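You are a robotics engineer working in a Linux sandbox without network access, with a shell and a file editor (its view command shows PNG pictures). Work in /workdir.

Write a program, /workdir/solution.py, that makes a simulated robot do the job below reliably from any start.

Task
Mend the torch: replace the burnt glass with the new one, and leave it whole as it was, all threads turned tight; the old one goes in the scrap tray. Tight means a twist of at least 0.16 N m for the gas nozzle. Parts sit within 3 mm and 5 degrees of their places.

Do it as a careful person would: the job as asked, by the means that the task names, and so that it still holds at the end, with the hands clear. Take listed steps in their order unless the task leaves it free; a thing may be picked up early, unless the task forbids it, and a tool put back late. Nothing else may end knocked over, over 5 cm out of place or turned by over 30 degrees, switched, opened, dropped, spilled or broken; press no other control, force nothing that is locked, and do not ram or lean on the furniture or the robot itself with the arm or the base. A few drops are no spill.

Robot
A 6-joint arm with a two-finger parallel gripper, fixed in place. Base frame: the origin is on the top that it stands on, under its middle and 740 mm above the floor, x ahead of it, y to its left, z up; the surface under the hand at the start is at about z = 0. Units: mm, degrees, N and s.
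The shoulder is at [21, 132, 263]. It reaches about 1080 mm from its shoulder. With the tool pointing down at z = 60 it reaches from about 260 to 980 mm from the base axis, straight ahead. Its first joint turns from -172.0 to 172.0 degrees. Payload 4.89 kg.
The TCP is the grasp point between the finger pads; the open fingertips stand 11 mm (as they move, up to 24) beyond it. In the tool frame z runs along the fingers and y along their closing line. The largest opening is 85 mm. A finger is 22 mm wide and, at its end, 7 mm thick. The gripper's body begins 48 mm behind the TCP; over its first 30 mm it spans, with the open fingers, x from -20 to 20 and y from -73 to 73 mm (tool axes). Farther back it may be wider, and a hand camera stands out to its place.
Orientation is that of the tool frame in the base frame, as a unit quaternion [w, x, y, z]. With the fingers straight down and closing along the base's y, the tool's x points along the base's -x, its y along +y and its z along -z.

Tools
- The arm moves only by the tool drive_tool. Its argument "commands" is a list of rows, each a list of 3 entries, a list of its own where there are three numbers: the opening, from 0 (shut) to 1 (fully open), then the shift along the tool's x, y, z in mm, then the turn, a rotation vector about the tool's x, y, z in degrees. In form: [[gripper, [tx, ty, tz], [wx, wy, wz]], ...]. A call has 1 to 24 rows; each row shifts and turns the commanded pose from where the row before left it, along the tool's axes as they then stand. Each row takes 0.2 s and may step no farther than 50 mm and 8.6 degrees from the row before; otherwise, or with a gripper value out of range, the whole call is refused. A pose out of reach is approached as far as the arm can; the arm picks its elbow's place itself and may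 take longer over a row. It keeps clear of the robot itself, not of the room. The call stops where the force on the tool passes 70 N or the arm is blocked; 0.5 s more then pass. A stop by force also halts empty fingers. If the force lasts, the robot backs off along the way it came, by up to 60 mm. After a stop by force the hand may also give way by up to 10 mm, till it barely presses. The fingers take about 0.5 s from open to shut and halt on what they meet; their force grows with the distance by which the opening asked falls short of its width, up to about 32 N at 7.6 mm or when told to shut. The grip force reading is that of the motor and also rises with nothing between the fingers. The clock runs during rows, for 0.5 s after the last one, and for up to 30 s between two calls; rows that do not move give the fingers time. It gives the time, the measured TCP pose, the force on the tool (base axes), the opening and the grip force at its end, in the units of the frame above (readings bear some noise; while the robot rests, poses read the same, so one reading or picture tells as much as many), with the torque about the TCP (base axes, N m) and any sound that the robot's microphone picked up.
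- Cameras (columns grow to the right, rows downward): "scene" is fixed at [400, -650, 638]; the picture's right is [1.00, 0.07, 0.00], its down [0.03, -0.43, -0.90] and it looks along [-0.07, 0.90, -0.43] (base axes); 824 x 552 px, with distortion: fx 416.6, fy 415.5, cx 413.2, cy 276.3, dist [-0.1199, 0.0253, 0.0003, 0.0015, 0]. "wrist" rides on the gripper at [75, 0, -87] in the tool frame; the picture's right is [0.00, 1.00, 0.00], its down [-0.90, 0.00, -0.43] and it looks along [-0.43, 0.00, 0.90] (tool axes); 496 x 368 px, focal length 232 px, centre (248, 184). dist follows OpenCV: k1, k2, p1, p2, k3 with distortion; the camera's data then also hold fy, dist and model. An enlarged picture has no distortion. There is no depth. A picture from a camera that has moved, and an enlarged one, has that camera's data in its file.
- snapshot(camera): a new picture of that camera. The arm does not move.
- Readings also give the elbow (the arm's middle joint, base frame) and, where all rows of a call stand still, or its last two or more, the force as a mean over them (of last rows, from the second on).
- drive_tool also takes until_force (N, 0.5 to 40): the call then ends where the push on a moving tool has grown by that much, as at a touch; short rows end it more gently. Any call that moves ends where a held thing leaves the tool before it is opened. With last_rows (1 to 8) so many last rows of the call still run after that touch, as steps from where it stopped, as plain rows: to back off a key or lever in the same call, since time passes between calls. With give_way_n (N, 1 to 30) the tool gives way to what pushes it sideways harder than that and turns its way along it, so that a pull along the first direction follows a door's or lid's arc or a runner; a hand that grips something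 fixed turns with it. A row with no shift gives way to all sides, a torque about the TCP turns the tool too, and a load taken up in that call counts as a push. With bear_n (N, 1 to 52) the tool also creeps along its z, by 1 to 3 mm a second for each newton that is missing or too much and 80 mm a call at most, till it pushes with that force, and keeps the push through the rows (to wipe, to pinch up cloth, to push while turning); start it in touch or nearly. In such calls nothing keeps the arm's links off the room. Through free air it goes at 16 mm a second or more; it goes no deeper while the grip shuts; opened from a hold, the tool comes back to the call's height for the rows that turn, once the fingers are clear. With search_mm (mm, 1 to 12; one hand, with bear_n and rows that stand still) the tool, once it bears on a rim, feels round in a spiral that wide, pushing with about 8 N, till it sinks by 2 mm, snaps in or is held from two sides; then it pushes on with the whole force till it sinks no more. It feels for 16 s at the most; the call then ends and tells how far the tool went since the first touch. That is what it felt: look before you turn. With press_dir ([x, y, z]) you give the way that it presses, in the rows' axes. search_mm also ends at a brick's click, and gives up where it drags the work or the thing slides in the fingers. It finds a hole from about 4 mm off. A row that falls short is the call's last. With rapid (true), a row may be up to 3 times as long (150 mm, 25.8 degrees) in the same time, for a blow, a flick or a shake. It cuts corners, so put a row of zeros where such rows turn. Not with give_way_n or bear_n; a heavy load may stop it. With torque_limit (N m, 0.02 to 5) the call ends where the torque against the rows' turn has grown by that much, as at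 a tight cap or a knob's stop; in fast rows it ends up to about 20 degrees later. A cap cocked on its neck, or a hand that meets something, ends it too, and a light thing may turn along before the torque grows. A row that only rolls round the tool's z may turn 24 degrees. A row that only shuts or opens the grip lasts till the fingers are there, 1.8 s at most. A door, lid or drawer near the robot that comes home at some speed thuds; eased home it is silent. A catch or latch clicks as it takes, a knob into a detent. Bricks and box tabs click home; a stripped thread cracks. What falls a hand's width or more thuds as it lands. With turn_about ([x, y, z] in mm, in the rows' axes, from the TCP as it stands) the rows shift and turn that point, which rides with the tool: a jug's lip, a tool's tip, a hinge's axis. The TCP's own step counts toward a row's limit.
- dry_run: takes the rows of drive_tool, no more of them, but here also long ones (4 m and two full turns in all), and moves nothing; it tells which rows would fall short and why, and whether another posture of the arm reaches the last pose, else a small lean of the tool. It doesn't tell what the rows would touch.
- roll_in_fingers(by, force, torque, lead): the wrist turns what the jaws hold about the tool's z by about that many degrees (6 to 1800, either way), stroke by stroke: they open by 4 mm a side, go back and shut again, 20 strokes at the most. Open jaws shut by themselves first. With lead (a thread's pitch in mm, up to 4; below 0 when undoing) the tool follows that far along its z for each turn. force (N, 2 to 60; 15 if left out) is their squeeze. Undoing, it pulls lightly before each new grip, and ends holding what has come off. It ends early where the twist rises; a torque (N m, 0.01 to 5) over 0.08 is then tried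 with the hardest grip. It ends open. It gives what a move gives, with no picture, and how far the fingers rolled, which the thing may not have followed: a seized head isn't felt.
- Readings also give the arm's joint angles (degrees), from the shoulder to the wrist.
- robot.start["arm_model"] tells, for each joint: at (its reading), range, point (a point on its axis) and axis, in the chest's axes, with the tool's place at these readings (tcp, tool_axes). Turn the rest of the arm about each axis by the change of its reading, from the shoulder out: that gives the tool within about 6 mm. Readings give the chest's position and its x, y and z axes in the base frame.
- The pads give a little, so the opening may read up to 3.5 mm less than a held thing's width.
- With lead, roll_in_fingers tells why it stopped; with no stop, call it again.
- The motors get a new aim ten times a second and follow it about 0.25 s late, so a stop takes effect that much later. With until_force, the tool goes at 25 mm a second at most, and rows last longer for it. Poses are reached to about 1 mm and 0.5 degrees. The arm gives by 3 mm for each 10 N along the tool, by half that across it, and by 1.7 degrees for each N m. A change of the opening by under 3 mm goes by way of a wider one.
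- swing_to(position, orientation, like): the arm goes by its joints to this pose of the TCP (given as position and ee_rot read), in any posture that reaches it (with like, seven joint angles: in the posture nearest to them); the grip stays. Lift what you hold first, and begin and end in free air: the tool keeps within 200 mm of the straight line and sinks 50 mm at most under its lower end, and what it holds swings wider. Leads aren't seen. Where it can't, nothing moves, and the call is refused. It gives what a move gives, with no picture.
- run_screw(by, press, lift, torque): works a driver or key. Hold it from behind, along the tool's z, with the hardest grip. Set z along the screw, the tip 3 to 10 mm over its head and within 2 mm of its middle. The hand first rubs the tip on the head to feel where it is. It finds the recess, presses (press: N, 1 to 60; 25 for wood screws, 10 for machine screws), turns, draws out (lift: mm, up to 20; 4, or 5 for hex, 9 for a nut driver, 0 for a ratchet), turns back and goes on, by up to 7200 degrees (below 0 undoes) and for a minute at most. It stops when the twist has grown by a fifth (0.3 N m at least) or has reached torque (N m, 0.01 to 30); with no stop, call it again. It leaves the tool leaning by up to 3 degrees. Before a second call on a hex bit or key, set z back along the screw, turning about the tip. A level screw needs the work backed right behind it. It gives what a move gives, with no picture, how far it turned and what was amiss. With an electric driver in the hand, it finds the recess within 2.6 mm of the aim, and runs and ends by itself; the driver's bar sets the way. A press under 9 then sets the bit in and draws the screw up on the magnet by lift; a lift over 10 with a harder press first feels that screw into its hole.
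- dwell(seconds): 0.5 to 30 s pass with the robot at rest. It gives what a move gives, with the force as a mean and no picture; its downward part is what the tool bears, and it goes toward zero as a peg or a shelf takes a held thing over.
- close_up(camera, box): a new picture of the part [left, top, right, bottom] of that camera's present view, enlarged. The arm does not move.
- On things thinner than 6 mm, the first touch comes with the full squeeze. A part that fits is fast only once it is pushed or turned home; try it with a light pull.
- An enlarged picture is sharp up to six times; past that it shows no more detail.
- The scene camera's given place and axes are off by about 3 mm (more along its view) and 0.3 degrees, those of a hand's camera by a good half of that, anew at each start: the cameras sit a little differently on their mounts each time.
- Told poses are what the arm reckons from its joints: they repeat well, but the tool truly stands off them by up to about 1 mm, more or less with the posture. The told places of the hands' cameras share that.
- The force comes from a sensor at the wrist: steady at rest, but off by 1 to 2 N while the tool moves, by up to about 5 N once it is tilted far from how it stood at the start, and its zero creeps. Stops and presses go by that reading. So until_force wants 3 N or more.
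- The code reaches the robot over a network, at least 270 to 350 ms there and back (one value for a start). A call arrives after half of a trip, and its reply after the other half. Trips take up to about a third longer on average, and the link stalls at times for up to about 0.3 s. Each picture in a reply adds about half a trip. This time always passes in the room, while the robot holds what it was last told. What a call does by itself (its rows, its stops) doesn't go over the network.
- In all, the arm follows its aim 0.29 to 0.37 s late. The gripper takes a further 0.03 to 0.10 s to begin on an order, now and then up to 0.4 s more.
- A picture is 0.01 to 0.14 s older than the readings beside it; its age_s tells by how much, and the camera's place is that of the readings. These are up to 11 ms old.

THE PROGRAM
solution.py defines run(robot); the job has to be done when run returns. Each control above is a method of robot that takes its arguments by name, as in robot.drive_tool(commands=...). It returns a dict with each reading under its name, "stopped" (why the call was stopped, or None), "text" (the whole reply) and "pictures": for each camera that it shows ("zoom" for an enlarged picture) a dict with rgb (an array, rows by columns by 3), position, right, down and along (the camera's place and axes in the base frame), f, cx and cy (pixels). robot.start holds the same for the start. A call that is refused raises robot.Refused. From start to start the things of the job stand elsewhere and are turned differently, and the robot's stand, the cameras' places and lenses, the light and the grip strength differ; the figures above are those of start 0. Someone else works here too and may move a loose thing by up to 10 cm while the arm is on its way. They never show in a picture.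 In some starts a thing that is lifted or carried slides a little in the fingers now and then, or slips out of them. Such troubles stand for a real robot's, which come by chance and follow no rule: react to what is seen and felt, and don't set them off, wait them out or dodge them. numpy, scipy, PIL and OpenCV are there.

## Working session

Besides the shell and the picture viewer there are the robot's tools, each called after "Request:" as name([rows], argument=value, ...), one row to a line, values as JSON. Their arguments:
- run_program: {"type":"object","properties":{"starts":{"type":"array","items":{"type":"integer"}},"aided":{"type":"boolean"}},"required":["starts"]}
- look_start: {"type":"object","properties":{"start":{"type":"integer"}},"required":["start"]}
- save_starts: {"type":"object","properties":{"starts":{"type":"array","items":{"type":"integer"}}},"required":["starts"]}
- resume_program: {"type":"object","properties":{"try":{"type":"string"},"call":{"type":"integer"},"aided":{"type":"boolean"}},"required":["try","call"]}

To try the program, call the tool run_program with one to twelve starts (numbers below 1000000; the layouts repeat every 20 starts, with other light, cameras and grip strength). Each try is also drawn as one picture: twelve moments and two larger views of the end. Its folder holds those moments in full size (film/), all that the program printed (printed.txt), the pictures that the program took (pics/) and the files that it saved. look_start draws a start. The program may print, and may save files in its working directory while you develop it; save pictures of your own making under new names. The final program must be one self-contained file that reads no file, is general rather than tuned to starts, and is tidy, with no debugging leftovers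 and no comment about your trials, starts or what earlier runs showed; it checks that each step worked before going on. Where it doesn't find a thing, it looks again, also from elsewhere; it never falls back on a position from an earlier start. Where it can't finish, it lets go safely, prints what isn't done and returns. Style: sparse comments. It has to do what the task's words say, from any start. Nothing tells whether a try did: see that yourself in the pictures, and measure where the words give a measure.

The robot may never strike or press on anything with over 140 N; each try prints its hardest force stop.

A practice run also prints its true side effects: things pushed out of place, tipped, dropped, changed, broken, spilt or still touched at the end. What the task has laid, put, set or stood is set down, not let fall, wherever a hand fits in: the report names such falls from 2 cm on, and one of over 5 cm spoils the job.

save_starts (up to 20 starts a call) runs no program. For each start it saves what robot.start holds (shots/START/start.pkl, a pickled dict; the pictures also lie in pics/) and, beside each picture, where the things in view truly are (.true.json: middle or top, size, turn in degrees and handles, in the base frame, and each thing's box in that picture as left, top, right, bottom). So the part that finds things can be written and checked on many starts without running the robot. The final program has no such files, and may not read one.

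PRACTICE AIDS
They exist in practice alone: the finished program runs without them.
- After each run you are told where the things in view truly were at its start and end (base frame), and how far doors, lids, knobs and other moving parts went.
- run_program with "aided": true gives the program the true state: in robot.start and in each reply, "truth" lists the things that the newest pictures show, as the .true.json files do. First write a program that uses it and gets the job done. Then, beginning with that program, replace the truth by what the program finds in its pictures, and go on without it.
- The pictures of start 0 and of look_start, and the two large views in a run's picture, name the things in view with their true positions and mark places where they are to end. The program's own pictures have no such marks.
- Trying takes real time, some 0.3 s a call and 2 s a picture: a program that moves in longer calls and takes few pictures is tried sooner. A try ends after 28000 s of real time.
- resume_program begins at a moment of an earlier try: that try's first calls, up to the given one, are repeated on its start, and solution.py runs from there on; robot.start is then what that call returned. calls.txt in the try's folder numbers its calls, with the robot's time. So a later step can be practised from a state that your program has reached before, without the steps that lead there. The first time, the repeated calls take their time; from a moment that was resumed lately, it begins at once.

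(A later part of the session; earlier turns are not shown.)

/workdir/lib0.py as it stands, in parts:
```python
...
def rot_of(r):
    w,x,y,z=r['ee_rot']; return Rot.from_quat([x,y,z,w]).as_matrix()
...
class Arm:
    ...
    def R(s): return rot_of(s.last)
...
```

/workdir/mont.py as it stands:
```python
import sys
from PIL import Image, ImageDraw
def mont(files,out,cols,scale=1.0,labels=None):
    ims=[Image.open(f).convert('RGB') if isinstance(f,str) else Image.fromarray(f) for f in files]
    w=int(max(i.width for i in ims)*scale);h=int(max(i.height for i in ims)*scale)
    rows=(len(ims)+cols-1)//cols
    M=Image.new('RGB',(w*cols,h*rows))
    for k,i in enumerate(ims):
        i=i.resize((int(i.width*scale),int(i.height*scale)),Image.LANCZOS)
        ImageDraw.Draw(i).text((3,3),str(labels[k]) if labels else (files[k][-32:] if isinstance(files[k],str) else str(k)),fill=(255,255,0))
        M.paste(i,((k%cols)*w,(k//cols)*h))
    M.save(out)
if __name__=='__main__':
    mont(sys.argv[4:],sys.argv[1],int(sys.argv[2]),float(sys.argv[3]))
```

Request:
resume_program(try="006_start0", call=140, aided=true)

```text
start 0: the program ran to its end; ended at 469 s after 43 calls; force stops 0; side effects: lh nozzle is still touched; picture: runs/007_start0/film.png
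truly, at the start (base frame, mm): new glass middle [322.0, 162.0, 9.0], turned -28.0 degrees; gas nozzle middle [570.0, 205.0, 116.0], turned 0.0 degrees; scrap top [928.0, 248.0, 4.0], turned -28.0 degrees; leaflet middle [577.0, 426.0, 133.0], turned 0.0 degrees
truly, at the end (base frame, mm): gas nozzle middle [570.0, 205.0, 116.0], turned 16.0 degrees; burnt glass middle [928.0, 248.0, 13.0], turned 0.0 degrees; scrap top [928.0, 248.0, 4.0], turned -28.0 degrees; leaflet middle [577.0, 426.0, 133.0], turned 0.0 degrees; scrap tray middle [928.0, 248.0, 13.0], turned -28.0 degrees
None []
J7 -52.7 tz -0.29 F [-0.3, 0.5, 0.1] yaw 7.0 z 116.0 None []
J7 -56.0 tz -0.26 F [-0.3, 0.5, 0.0] yaw 10.0 z 116.0 None []
J7 -59.0 tz -0.23 F [-0.2, 0.8, 0.3] yaw 13.0 z 116.0 None []
J7 -62.1 tz -0.22 F [-0.2, 0.5, 0.2] yaw 16.0 z 116.0 None []
J7 -65.1 tz -0.17 F [0.1, 0.7, 0.1] yaw 19.0 z 116.0 None []
J7 -67.9 tz -0.14 F [0.1, 0.4, 0.2] yaw 22.0 z 116.0 None []
J7 -71.1 tz -0.08 F [-0.1, 0.3, 0.4] yaw 25.0 z 116.0 None []
J7 -74.2 tz -0.04 F [-0.2, 0.2, 0.1] yaw 28.0 z 116.0 None []
J7 -77.2 tz -0.03 F [-0.1, -0.3, 0.3] yaw 31.0 z 116.0 None []
J7 -80.2 tz -0.05 F [0.1, 0.5, -0.2] yaw 34.0 z 116.0 None []
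J7 -77.4 tz 0.04 F [-0.1, 0.4, -0.2] yaw 32.0 z 116.0 None []
J7 -74.4 tz 0.03 F [0.3, 0.4, 0.0] yaw 29.0 z 116.0 None []
J7 -71.5 tz 0.06 F [0.1, 0.2, 0.2] yaw 26.0 z 116.0 None []
J7 -68.7 tz 0.10 F [-0.2, 0.3, 0.3] yaw 23.0 z 116.0 None []
J7 -65.7 tz 0.14 F [-0.2, 0.4, 0.0] yaw 20.0 z 116.0 None []
J7 -62.7 tz 0.17 F [0.2, 0.6, 0.0] yaw 17.0 z 116.0 None []
J7 -59.5 tz 0.21 F [0.0, 0.2, 0.1] yaw 14.0 z 116.0 None []
J7 -56.8 tz 0.14 F [0.0, -0.7, -0.1] yaw 13.0 z 116.0 None []
J7 -53.1 tz -0.04 F [-0.8, -1.5, 0.3] yaw 13.0 z 116.0 None []
J7 -50.7 tz 0.21 F [0.3, -0.1, 0.1] yaw 13.0 z 116.0 None []
J7 -48.0 tz 0.24 F [0.1, 0.2, 0.0] yaw 10.0 z 116.0 None []
J7 -44.8 tz 0.29 F [0.3, -0.3, 0.1] yaw 7.0 z 116.0 None []
J7 -41.7 tz 0.26 F [0.1, 0.4, -0.1] yaw 4.0 z 116.0 None []
J7 -38.9 tz 0.31 F [0.3, 0.3, 0.1] yaw 1.0 z 116.0 None []
J7 -36.8 tz 0.78 F [2.3, 1.5, -0.2] yaw 1.0 z 116.0 None []
J7 -33.8 tz 0.68 F [0.2, 0.5, 0.0] yaw 1.0 z 116.0 None []
J7 -30.2 tz 0.53 F [-0.2, -0.5, 0.0] yaw 1.0 z 116.0 None []
J7 -27.3 tz 0.50 F [0.5, 0.2, 0.2] yaw 1.0 z 116.0 None []
J7 -24.2 tz 0.42 F [-0.3, 0.1, 0.0] yaw 1.0 z 116.0 None []
J7 -21.0 tz 0.33 F [0.2, 0.1, 0.2] yaw 1.0 z 116.0 None []
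J7 -17.7 tz 0.23 F [0.1, -0.2, 0.1] yaw 1.0 z 116.0 None []
J7 -15.0 tz 0.16 F [0.2, 0.1, 0.1] yaw 1.0 z 116.0 None []
J7 -11.3 tz 0.01 F [0.1, 0.2, 0.3] yaw 1.0 z 116.0 None []
J7 -8.8 tz 0.28 F [0.1, -0.3, 0.1] yaw 1.0 z 116.0 None []
J7 -7.0 tz 0.73 F [2.5, 0.5, 0.0] yaw 1.0 z 116.0 None []
J7 -7.9 tz -0.31 F [0.0, 0.0, -0.3] yaw 2.0 z 116.0 None []
J7 -11.0 tz -0.28 F [-0.3, 0.6, -0.3] yaw 5.0 z 116.0 None []
J7 -14.2 tz -0.28 F [-0.2, 0.2, -0.1] yaw 8.0 z 116.0 None []
J7 -16.8 tz -0.25 F [0.2, -0.4, 0.2] yaw 10.0 z 116.0 None []
J7 -20.2 tz -0.22 F [-0.1, -0.5, -0.1] yaw 14.0 z 116.0 None []
J7 -23.0 tz -0.13 F [-0.4, 0.4, 0.2] yaw 16.0 z 116.0 None []
```

```bash
cd /workdir; cat runs/007_start0/printed.txt
```

```text
J7 -50.2 tz 0.01 F [-0.4, 0.4, 0.1] yaw 4.0 z 116.0 None []
J7 -50.2 tz 0.01 F [-0.5, 0.5, 0.1] yaw 4.0 z 116.0 None []
J7 -52.7 tz -0.29 F [-0.3, 0.5, 0.1] yaw 7.0 z 116.0 None []
J7 -56.0 tz -0.26 F [-0.3, 0.5, 0.0] yaw 10.0 z 116.0 None []
J7 -59.0 tz -0.23 F [-0.2, 0.8, 0.3] yaw 13.0 z 116.0 None []
J7 -62.1 tz -0.22 F [-0.2, 0.5, 0.2] yaw 16.0 z 116.0 None []
J7 -65.1 tz -0.17 F [0.1, 0.7, 0.1] yaw 19.0 z 116.0 None []
J7 -67.9 tz -0.14 F [0.1, 0.4, 0.2] yaw 22.0 z 116.0 None []
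J7 -71.1 tz -0.08 F [-0.1, 0.3, 0.4] yaw 25.0 z 116.0 None []
J7 -74.2 tz -0.04 F [-0.2, 0.2, 0.1] yaw 28.0 z 116.0 None []
J7 -77.2 tz -0.03 F [-0.1, -0.3, 0.3] yaw 31.0 z 116.0 None []
J7 -80.2 tz -0.05 F [0.1, 0.5, -0.2] yaw 34.0 z 116.0 None []
J7 -77.4 tz 0.04 F [-0.1, 0.4, -0.2] yaw 32.0 z 116.0 None []
J7 -74.4 tz 0.03 F [0.3, 0.4, 0.0] yaw 29.0 z 116.0 None []
J7 -71.5 tz 0.06 F [0.1, 0.2, 0.2] yaw 26.0 z 116.0 None []
J7 -68.7 tz 0.10 F [-0.2, 0.3, 0.3] yaw 23.0 z 116.0 None []
J7 -65.7 tz 0.14 F [-0.2, 0.4, 0.0] yaw 20.0 z 116.0 None []
J7 -62.7 tz 0.17 F [0.2, 0.6, 0.0] yaw 17.0 z 116.0 None []
J7 -59.5 tz 0.21 F [0.0, 0.2, 0.1] yaw 14.0 z 116.0 None []
J7 -56.8 tz 0.14 F [0.0, -0.7, -0.1] yaw 13.0 z 116.0 None []
J7 -53.1 tz -0.04 F [-0.8, -1.5, 0.3] yaw 13.0 z 116.0 None []
J7 -50.7 tz 0.21 F [0.3, -0.1, 0.1] yaw 13.0 z 116.0 None []
J7 -48.0 tz 0.24 F [0.1, 0.2, 0.0] yaw 10.0 z 116.0 None []
J7 -44.8 tz 0.29 F [0.3, -0.3, 0.1] yaw 7.0 z 116.0 None []
J7 -41.7 tz 0.26 F [0.1, 0.4, -0.1] yaw 4.0 z 116.0 None []
J7 -38.9 tz 0.31 F [0.3, 0.3, 0.1] yaw 1.0 z 116.0 None []
J7 -36.8 tz 0.78 F [2.3, 1.5, -0.2] yaw 1.0 z 116.0 None []
J7 -33.8 tz 0.68 F [0.2, 0.5, 0.0] yaw 1.0 z 116.0 None []
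J7 -30.2 tz 0.53 F [-0.2, -0.5, 0.0] yaw 1.0 z 116.0 None []
J7 -27.3 tz 0.50 F [0.5, 0.2, 0.2] yaw 1.0 z 116.0 None []
J7 -24.2 tz 0.42 F [-0.3, 0.1, 0.0] yaw 1.0 z 116.0 None []
J7 -21.0 tz 0.33 F [0.2, 0.1, 0.2] yaw 1.0 z 116.0 None []
J7 -17.7 tz 0.23 F [0.1, -0.2, 0.1] yaw 1.0 z 116.0 None []
J7 -15.0 tz 0.16 F [0.2, 0.1, 0.1] yaw 1.0 z 116.0 None []
J7 -11.3 tz 0.01 F [0.1, 0.2, 0.3] yaw 1.0 z 116.0 None []
J7 -8.8 tz 0.28 F [0.1, -0.3, 0.1] yaw 1.0 z 116.0 None []
J7 -7.0 tz 0.73 F [2.5, 0.5, 0.0] yaw 1.0 z 116.0 None []
J7 -7.9 tz -0.31 F [0.0, 0.0, -0.3] yaw 2.0 z 116.0 None []
J7 -11.0 tz -0.28 F [-0.3, 0.6, -0.3] yaw 5.0 z 116.0 None []
J7 -14.2 tz -0.28 F [-0.2, 0.2, -0.1] yaw 8.0 z 116.0 None []
J7 -16.8 tz -0.25 F [0.2, -0.4, 0.2] yaw 10.0 z 116.0 None []
J7 -20.2 tz -0.22 F [-0.1, -0.5, -0.1] yaw 14.0 z 116.0 None []
J7 -23.0 tz -0.13 F [-0.4, 0.4, 0.2] yaw 16.0 z 116.0 None []
```

```bash
cd /workdir; cat > chk.py <<'E'
import pickle,numpy as np
from lib0 import *
for i in range(20):
    s=pickle.load(open(f'shots/{i}/start.pkl','rb'))
    w=s['pictures']['wrist'];c=s['pictures']['scene'];R=rot_of(s)
    print(i,np.round(R.T@(w['position']-s['position']),1),np.round(R.T@w['along'],3),{k:v for k,v in w.items() if k in('f','cx','cy','fy','dist')},w['rgb'].shape,c['rgb'].shape,c['f'],c.get('model'),c.get('dist'))
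E
python3 chk.py; cat runs/005_start0/pics/062_zoom.json; python3 -c "import cv2,scipy,numpy;print(cv2.__version__,scipy.__version__,numpy.__version__)"
python3 - <<'E'
from mont import mont
import cv2
fs=['runs/003_start0/pics/006_zoom.png','runs/005_start0/pics/091_zoom.png','runs/006_start0/pics/108_zoom.png','runs/005_start0/pics/077_zoom.png']
ims=[cv2.resize(cv2.imread(f)[:,:,::-1][0:368,110:390],None,fx=1.7,fy=1.7,interpolation=cv2.INTER_CUBIC) for f in fs]
mont(ims,'v/a.png',4)
E
```

```text
0 [ 75.2  -1.6 -87.2] [-0.43  -0.002  0.903] {'f': 231.8, 'cx': 248.0, 'cy': 184.0} (368, 496, 3) (552, 824, 3) 416.6 radial [-0.1199  0.0253  0.0003  0.0015  0.    ]
1 [ 74.9   1.3 -86.9] [-0.432  0.     0.902] {'f': 231.8, 'cx': 248.0, 'cy': 184.0} (368, 496, 3) (552, 824, 3) 419.6 radial [-0.1199  0.0253  0.0003  0.0015  0.    ]
2 [ 75.3  -1.9 -87. ] [-0.43   0.002  0.903] {'f': 231.8, 'cx': 248.0, 'cy': 184.0} (368, 496, 3) (552, 824, 3) 392.8 radial [-0.1199  0.0253  0.0003  0.0015  0.    ]
3 [ 73.5   0.  -86.9] [-0.43   0.     0.903] {'f': 231.8, 'cx': 248.0, 'cy': 184.0} (368, 496, 3) (552, 824, 3) 448.2 radial [-0.1199  0.0253  0.0003  0.0015  0.    ]
4 [ 76.2   0.2 -87.3] [-0.431 -0.     0.902] {'f': 231.8, 'cx': 248.0, 'cy': 184.0} (368, 496, 3) (552, 824, 3) 468.4 radial [-0.1199  0.0253  0.0003  0.0015  0.    ]
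5 [ 75.1  -1.8 -86.9] [-0.431  0.002  0.902] {'f': 231.8, 'cx': 248.0, 'cy': 184.0} (368, 496, 3) (552, 824, 3) 440.8 radial [-0.1199  0.0253  0.0003  0.0015  0.    ]
6 [ 73.5   0.  -87.4] [-0.43   0.001  0.903] {'f': 231.8, 'cx': 248.0, 'cy': 184.0} (368, 496, 3) (552, 824, 3) 363.2 radial [-0.1199  0.0253  0.0003  0.0015  0.    ]
7 [ 75.8   1.4 -86.9] [-0.43   0.002  0.903] {'f': 231.8, 'cx': 248.0, 'cy': 184.0} (368, 496, 3) (552, 824, 3) 401.5 radial [-0.1199  0.0253  0.0003  0.0015  0.    ]
8 [ 73.7  -0.7 -86.9] [-0.429  0.001  0.903] {'f': 231.8, 'cx': 248.0, 'cy': 184.0} (368, 496, 3) (552, 824, 3) 486.4 radial [-0.1199  0.0253  0.0003  0.0015  0.    ]
9 [ 74.2  -1.4 -86.9] [-0.43  -0.001  0.903] {'f': 231.8, 'cx': 248.0, 'cy': 184.0} (368, 496, 3) (552, 824, 3) 374.3 radial [-0.1199  0.0253  0.0003  0.0015  0.    ]
10 [ 75.4   1.  -87.1] [-0.431 -0.     0.902] {'f': 231.8, 'cx': 248.0, 'cy': 184.0} (368, 496, 3) (552, 824, 3) 405.5 radial [-0.1199  0.0253  0.0003  0.0015  0.    ]
11 [ 75.5  -1.1 -87. ] [-0.43   0.     0.903] {'f': 231.8, 'cx': 248.0, 'cy': 184.0} (368, 496, 3) (552, 824, 3) 469.7 radial [-0.1199  0.0253  0.0003  0.0015  0.    ]
12 [ 76.2   1.  -87.4] [-0.429  0.     0.903] {'f': 231.8, 'cx': 248.0, 'cy': 184.0} (368, 496, 3) (552, 824, 3) 384.7 radial [-0.1199  0.0253  0.0003  0.0015  0.    ]
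13 [ 75.4   1.4 -86.9] [-0.43   0.     0.903] {'f': 231.8, 'cx': 248.0, 'cy': 184.0} (368, 496, 3) (552, 824, 3) 363.0 radial [-0.1199  0.0253  0.0003  0.0015  0.    ]
14 [ 74.6   1.2 -87. ] [-0.431 -0.     0.902] {'f': 231.8, 'cx': 248.0, 'cy': 184.0} (368, 496, 3) (552, 824, 3) 364.6 radial [-0.1199  0.0253  0.0003  0.0015  0.    ]
15 [ 74.   -0.5 -86.9] [-0.431 -0.     0.902] {'f': 231.8, 'cx': 248.0, 'cy': 184.0} (368, 496, 3) (552, 824, 3) 327.5 radial [-0.1199  0.0253  0.0003  0.0015  0.    ]
16 [ 74.7   1.3 -87.1] [-0.429  0.     0.903] {'f': 231.8, 'cx': 248.0, 'cy': 184.0} (368, 496, 3) (552, 824, 3) 409.8 radial [-0.1199  0.0253  0.0003  0.0015  0.    ]
17 [ 76.3   0.7 -87. ] [-0.431 -0.002  0.902] {'f': 231.8, 'cx': 248.0, 'cy': 184.0} (368, 496, 3) (552, 824, 3) 398.1 radial [-0.1199  0.0253  0.0003  0.0015  0.    ]
18 [ 76.3  -0.7 -87.1] [-0.43   0.001  0.903] {'f': 231.8, 'cx': 248.0, 'cy': 184.0} (368, 496, 3) (552, 824, 3) 403.8 radial [-0.1199  0.0253  0.0003  0.0015  0.    ]
19 [ 76.4  -1.  -87. ] [-0.43  -0.001  0.903] {'f': 231.8, 'cx': 248.0, 'cy': 184.0} (368, 496, 3) (552, 824, 3) 391.0 radial [-0.1199  0.0253  0.0003  0.0015  0.    ]
{"position": [494.3, 203.2, 212.5], "right": [-0.0019, 1.0, -0.0013], "down": [0.9022, 0.0023, 0.4312], "along": [0.4312, -0.0004, -0.9022], "f": 705.0, "cx": 240.4, "cy": 82.1, "age_s": 0.119}4.12.0 1.16.1 2.3.5
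```

View /workdir/v/a.png

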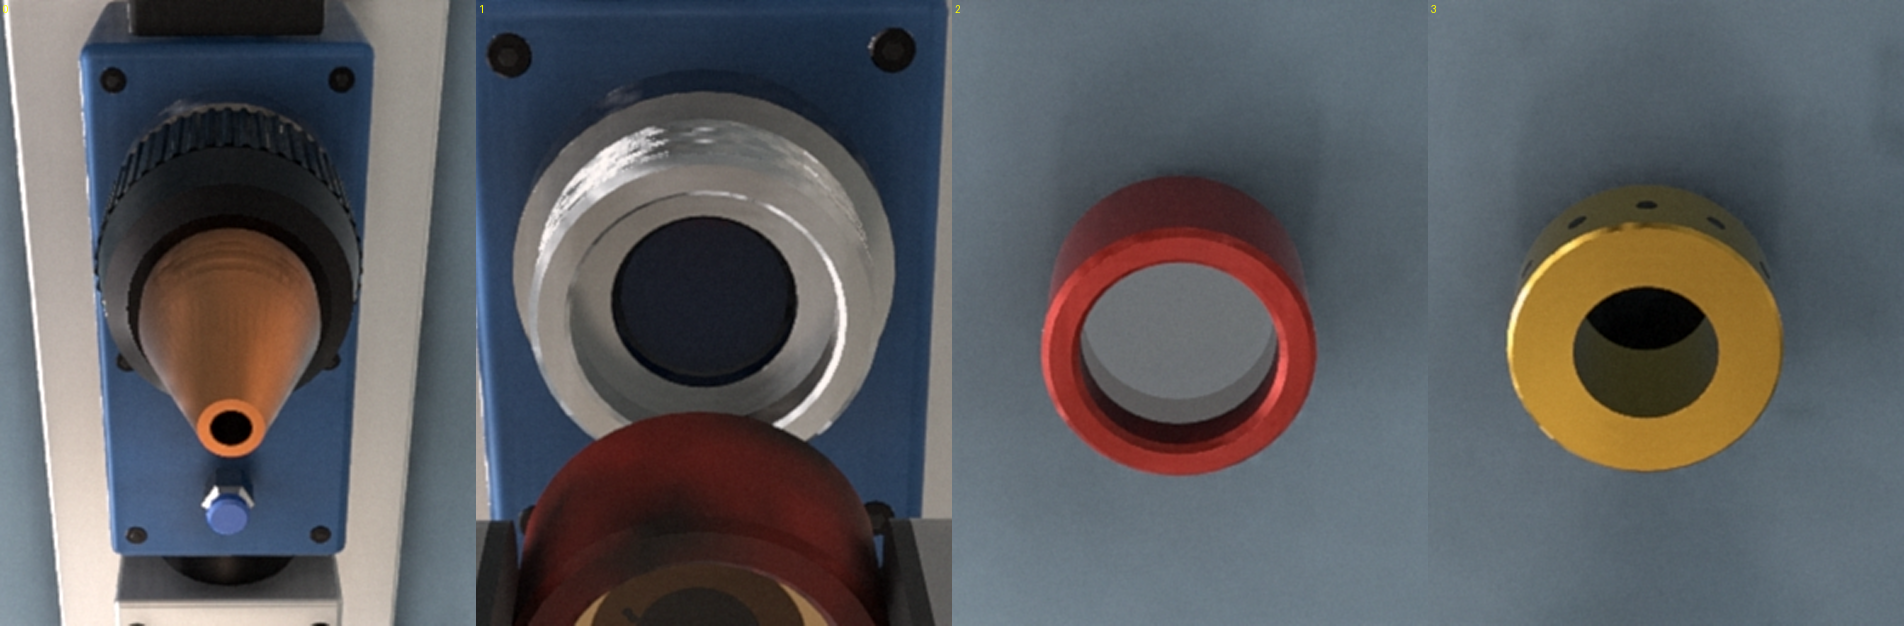

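```bash
cd /workdir; cat > aided.py <<'E'
import numpy as np, cv2, pickle
from scipy.spatial.transform import Rotation as Rot
DOWN=np.diag([-1.,1,-1])
def rot_of(r):
    w,x,y,z=r['ee_rot']; return Rot.from_quat([x,y,z,w]).as_matrix()
def down(yaw): return Rot.from_euler('z',yaw,degrees=True).as_matrix()@DOWN
def wrap(a): return (a+180)%360-180
def swing(p): return np.degrees(np.arctan2(p[1],p[0])-np.arcsin(133/np.hypot(p[0],p[1])))
LOG=[]
class Lost(Exception): pass
class Arm:
    def __init__(s,robot):
        s.r=robot; s.last=robot.start; s.g=1.0; s.T={}
        s.note(robot.start)
        w=robot.start['pictures']['wrist']
        s.mp=s.R.T@(w['position']-s.p); s.mR=s.R.T@np.c_[w['right'],w['down'],w['along']]
    def note(s,r):
        for t in r.get('truth',[]):
            o=s.T.get(t['name']); c=t.get('centre',t.get('top'))
            s.T[t['name']]=t
    def c(s,n): return np.array(s.T[n].get('centre',s.T[n].get('top')))
    def take(s,r,tag=''):
        s.last=r; s.note(r)
        ex={k:v for k,v in r.items() if k not in('stopped','text','time','position','ee_rot','wrist_force','wrist_torque','gripper_width','grip_force','joint angles','elbow','chest position','chest axes','truth','pictures','mean force') and 'joints allow' not in k}
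        h=[(n[:5],np.round(s.R.T@(s.c(n)-s.p)).tolist(),t.get('tilt')) for n,t in s.T.items() if 'centre' in t and np.linalg.norm(s.c(n)-s.p)<45]
        print(r['time'],tag,r['position'],'F',r['wrist_force'],'w',r['gripper_width'],r['grip_force'],h,ex or '',(r['stopped'] or '')[:90])
        return r
    @property
    def p(s): return np.array(s.last['position'],float)
    @property
    def R(s): return rot_of(s.last)
    @property
    def yaw(s): j=s.last['joint angles']; return j[0]-j[6]
    def go(s,p,yaw=None,step=45,**k):
        p=np.array(p,float);p0,R0,y0=s.p,s.R,s.yaw
        if yaw is None: yaw=y0
        j1=swing(p); j7=wrap(j1-yaw)
        if abs(j7)>170: j7=np.sign(j7)*170
        yaw=j1-j7
        n=int(max(1,np.ceil(np.linalg.norm(p-p0)/step),np.ceil(abs(yaw-y0)/8)))
        rows=[];pa,Ra=p0,R0
        for i in range(1,n+1):
            pb=p0+(p-p0)*i/n;Rb=down(y0+(yaw-y0)*i/n)
            rows.append([s.g,(Ra.T@(pb-pa)).tolist(),Rot.from_matrix(Ra.T@Rb).as_rotvec(degrees=True).tolist()]);pa,Ra=pb,Rb
        if not k: rows.append([s.g,[0,0,0],[0,0,0]])
        for i in range(0,len(rows),24):
            r=s.take(s.r.drive_tool(commands=rows[i:i+24],**k),'go')
            if r['stopped']: break
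        return r
    def grip(s,g):
        s.g=g
        return s.take(s.r.drive_tool(commands=[[g,[0,0,0],[0,0,0]]]*2),'grip')
    def keep(s,tag,r,name):
        s.note(r)
        pic=dict(r['pictures'][name]); pic['rgb']=cv2.imencode('.png',pic['rgb'])[1]
        LOG.append(dict(tag=tag,pic=pic,p=s.p,R=s.R,w=s.last['gripper_width'],truth=dict(s.T)))
    def snap(s,tag,cam='wrist'): s.keep(tag,s.r.snapshot(camera=cam),cam)
    def zoom(s,tag,P,half=35):
        C=s.p+s.R@s.mp;d=(s.R@s.mR).T@(np.array(P)-C)
        u,v=248+231.8*d[0]/d[2],184+231.8*d[1]/d[2];h=max(half*231.8/d[2],30)
        u=np.clip(u,h*1.35,496-h*1.35);v=np.clip(v,h,368-h)
        s.keep(tag,s.r.close_up(camera='wrist',box=[int(u-h*1.35),int(v-h),int(u+h*1.35),int(v+h)]),'zoom')
    def held(s,name):
        if s.last['gripper_width']<20:
            print('LOST',name,s.T[name]); s.r.dwell(seconds=3); s.snap('lost','scene'); print(s.T[name])
            s.go([*s.p[:2],250]);s.grip(1);s.snap('lost');print(s.T[name]); c=s.c(name)
            if c[2]>-20:
                s.go([*c[:2],250]);s.zoom('lostz',c);s.go([*c[:2],170]);s.zoom('lostz',c)
            raise Lost()
def job(robot):
    a=Arm(robot)
    N=a.c('gas nozzle'); ty=a.T['gas nozzle']['yaw']; x,y=N[:2]; j=swing(N)
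    ex=np.array([np.cos(np.radians(ty)),np.sin(np.radians(ty))]);ey=np.array([-ex[1],ex[0]])
    a.go([*a.p[:2],max(a.p[2],340)])
    for d in (135,45,-45,-135):
        a.go([x,y,340],j+d); a.snap('over'); a.zoom('nozzle far',[x,y,125],45)
    for d in (-135,-45,45,135):
        a.go([x,y,185],j+d); a.zoom('nozzle near',[x,y,130],38)
    g=a.c('new glass')[:2]
    c=[N[:2]+ex*u+ey*v for u in(-120,-30,60,150) for v in(-120,)]
    c=[q for q in c if np.linalg.norm(q-g)>80 and 380<np.linalg.norm(q)<930]
    if len(c)<2: c+= [N[:2]+ex*u+ey*-210 for u in(0,90)]
    PN,PB=c[:2]
    a.go([x,y,185],j); a.grip(.85); a.go([x,y,110],j,until_force=8); a.grip(0)
    a.zoom('nozzle hand',a.p+[0,0,15],45)
    for k in range(4):
        r=a.take(robot.roll_in_fingers(by=-1500,lead=-1.5,force=30),'roll')
        if r['gripper_width']<55: break
    a.g=0
    def carry(name,q,h,yaw=None,off=0):
        a.go([*a.p[:2],h],step=25);a.held(name)
        a.go([*q,h],swing(q) if yaw is None else yaw);a.held(name)
        a.zoom(name+' hand',a.p+[0,0,off],45 if 'nozzle' in name else 28)
    def put(name,z,g,h=170):
        a.go([*a.p[:2],z+14]);a.held(name)
        a.go([*a.p[:2],z-8],until_force=5);a.held(name);a.grip(g)
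        a.go([*a.p[:2],z+65]);a.zoom(name+' put',a.c(name),45 if 'nozzle' in name else 30);a.go([*a.p[:2],h])
    def pick(name,dz,g,yaw=None):
        c=a.c(name);yaw=swing(c) if yaw is None else yaw
        a.go([*c[:2],200],yaw);a.zoom(name+' high',c,70)
        if a.g!=g:a.grip(g)
        for k in range(3):
            c=a.c(name);a.go([*c[:2],c[2]+dz+60],yaw);a.zoom(name+' low',c,45 if 'nozzle' in name else 30)
            if np.linalg.norm(a.c(name)-c)<3:break
            print('MOVED',name,c,a.c(name));a.go([*a.p[:2],200])
        c=a.c(name);a.go([*c[:2],c[2]+dz],yaw,until_force=8);a.grip(0)
    carry('gas nozzle',PN,175,off=15);a.snap('spot');put('gas nozzle',30,.85,200)
    pick('brass gas ring',22.5,.55);carry('brass gas ring',PB,160,off=-20);put('brass gas ring',31,.55)
    pick('burnt glass',24,.55)
    t=a.c('scrap')[:2]; t=t*min(1,945/np.linalg.norm(t))
    carry('burnt glass',t,170,off=-20);a.snap('tray');print(a.T['scrap'])
    t=a.c('scrap')[:2]; t=t*min(1,945/np.linalg.norm(t));a.go([*t,170]);put('burnt glass',36,.55)
    c=a.c('new glass'); v=(c[:2]-N[:2])@ey
    cand=[ty+90,ty-90]; yaw=ty+90 if v>0 else (ty-90 if abs(wrap(ty-90-swing(c)))<165 else ty+90)
    pick('new glass',24,.55,yaw);carry('new glass',N[:2],150,j,off=-20);a.go([x,y,128],j);a.zoom('new glass hover',a.p+[0,0,-20],30);put('new glass',115,.55)
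    pick('brass gas ring',22.5,.55);carry('brass gas ring',N[:2],160,j,off=-20);a.go([x,y,138],j);a.zoom('brass gas ring hover',a.p+[0,0,-20],30);put('brass gas ring',125.5,.55,200)
    pick('gas nozzle',-6,.85);carry('gas nozzle',N[:2],175,j,off=15)
    a.go([x,y,152],j);a.go([x,y,105],j,until_force=6)
    for k in range(4):
        r=a.take(robot.roll_in_fingers(by=1800,lead=1.5,force=30,torque=0.3),'roll'); print(a.T['gas nozzle'])
        if r['stopped']: break
    a.g=.85;a.go([x,y,185]);a.zoom('nozzle end',[x,y,130],38)
def run(robot):
    try: job(robot)
    except Lost: pass
    finally: pickle.dump(LOG,open('log.pkl','wb'))
E
cp aided.py solution.py
```

```text
(no output)
```

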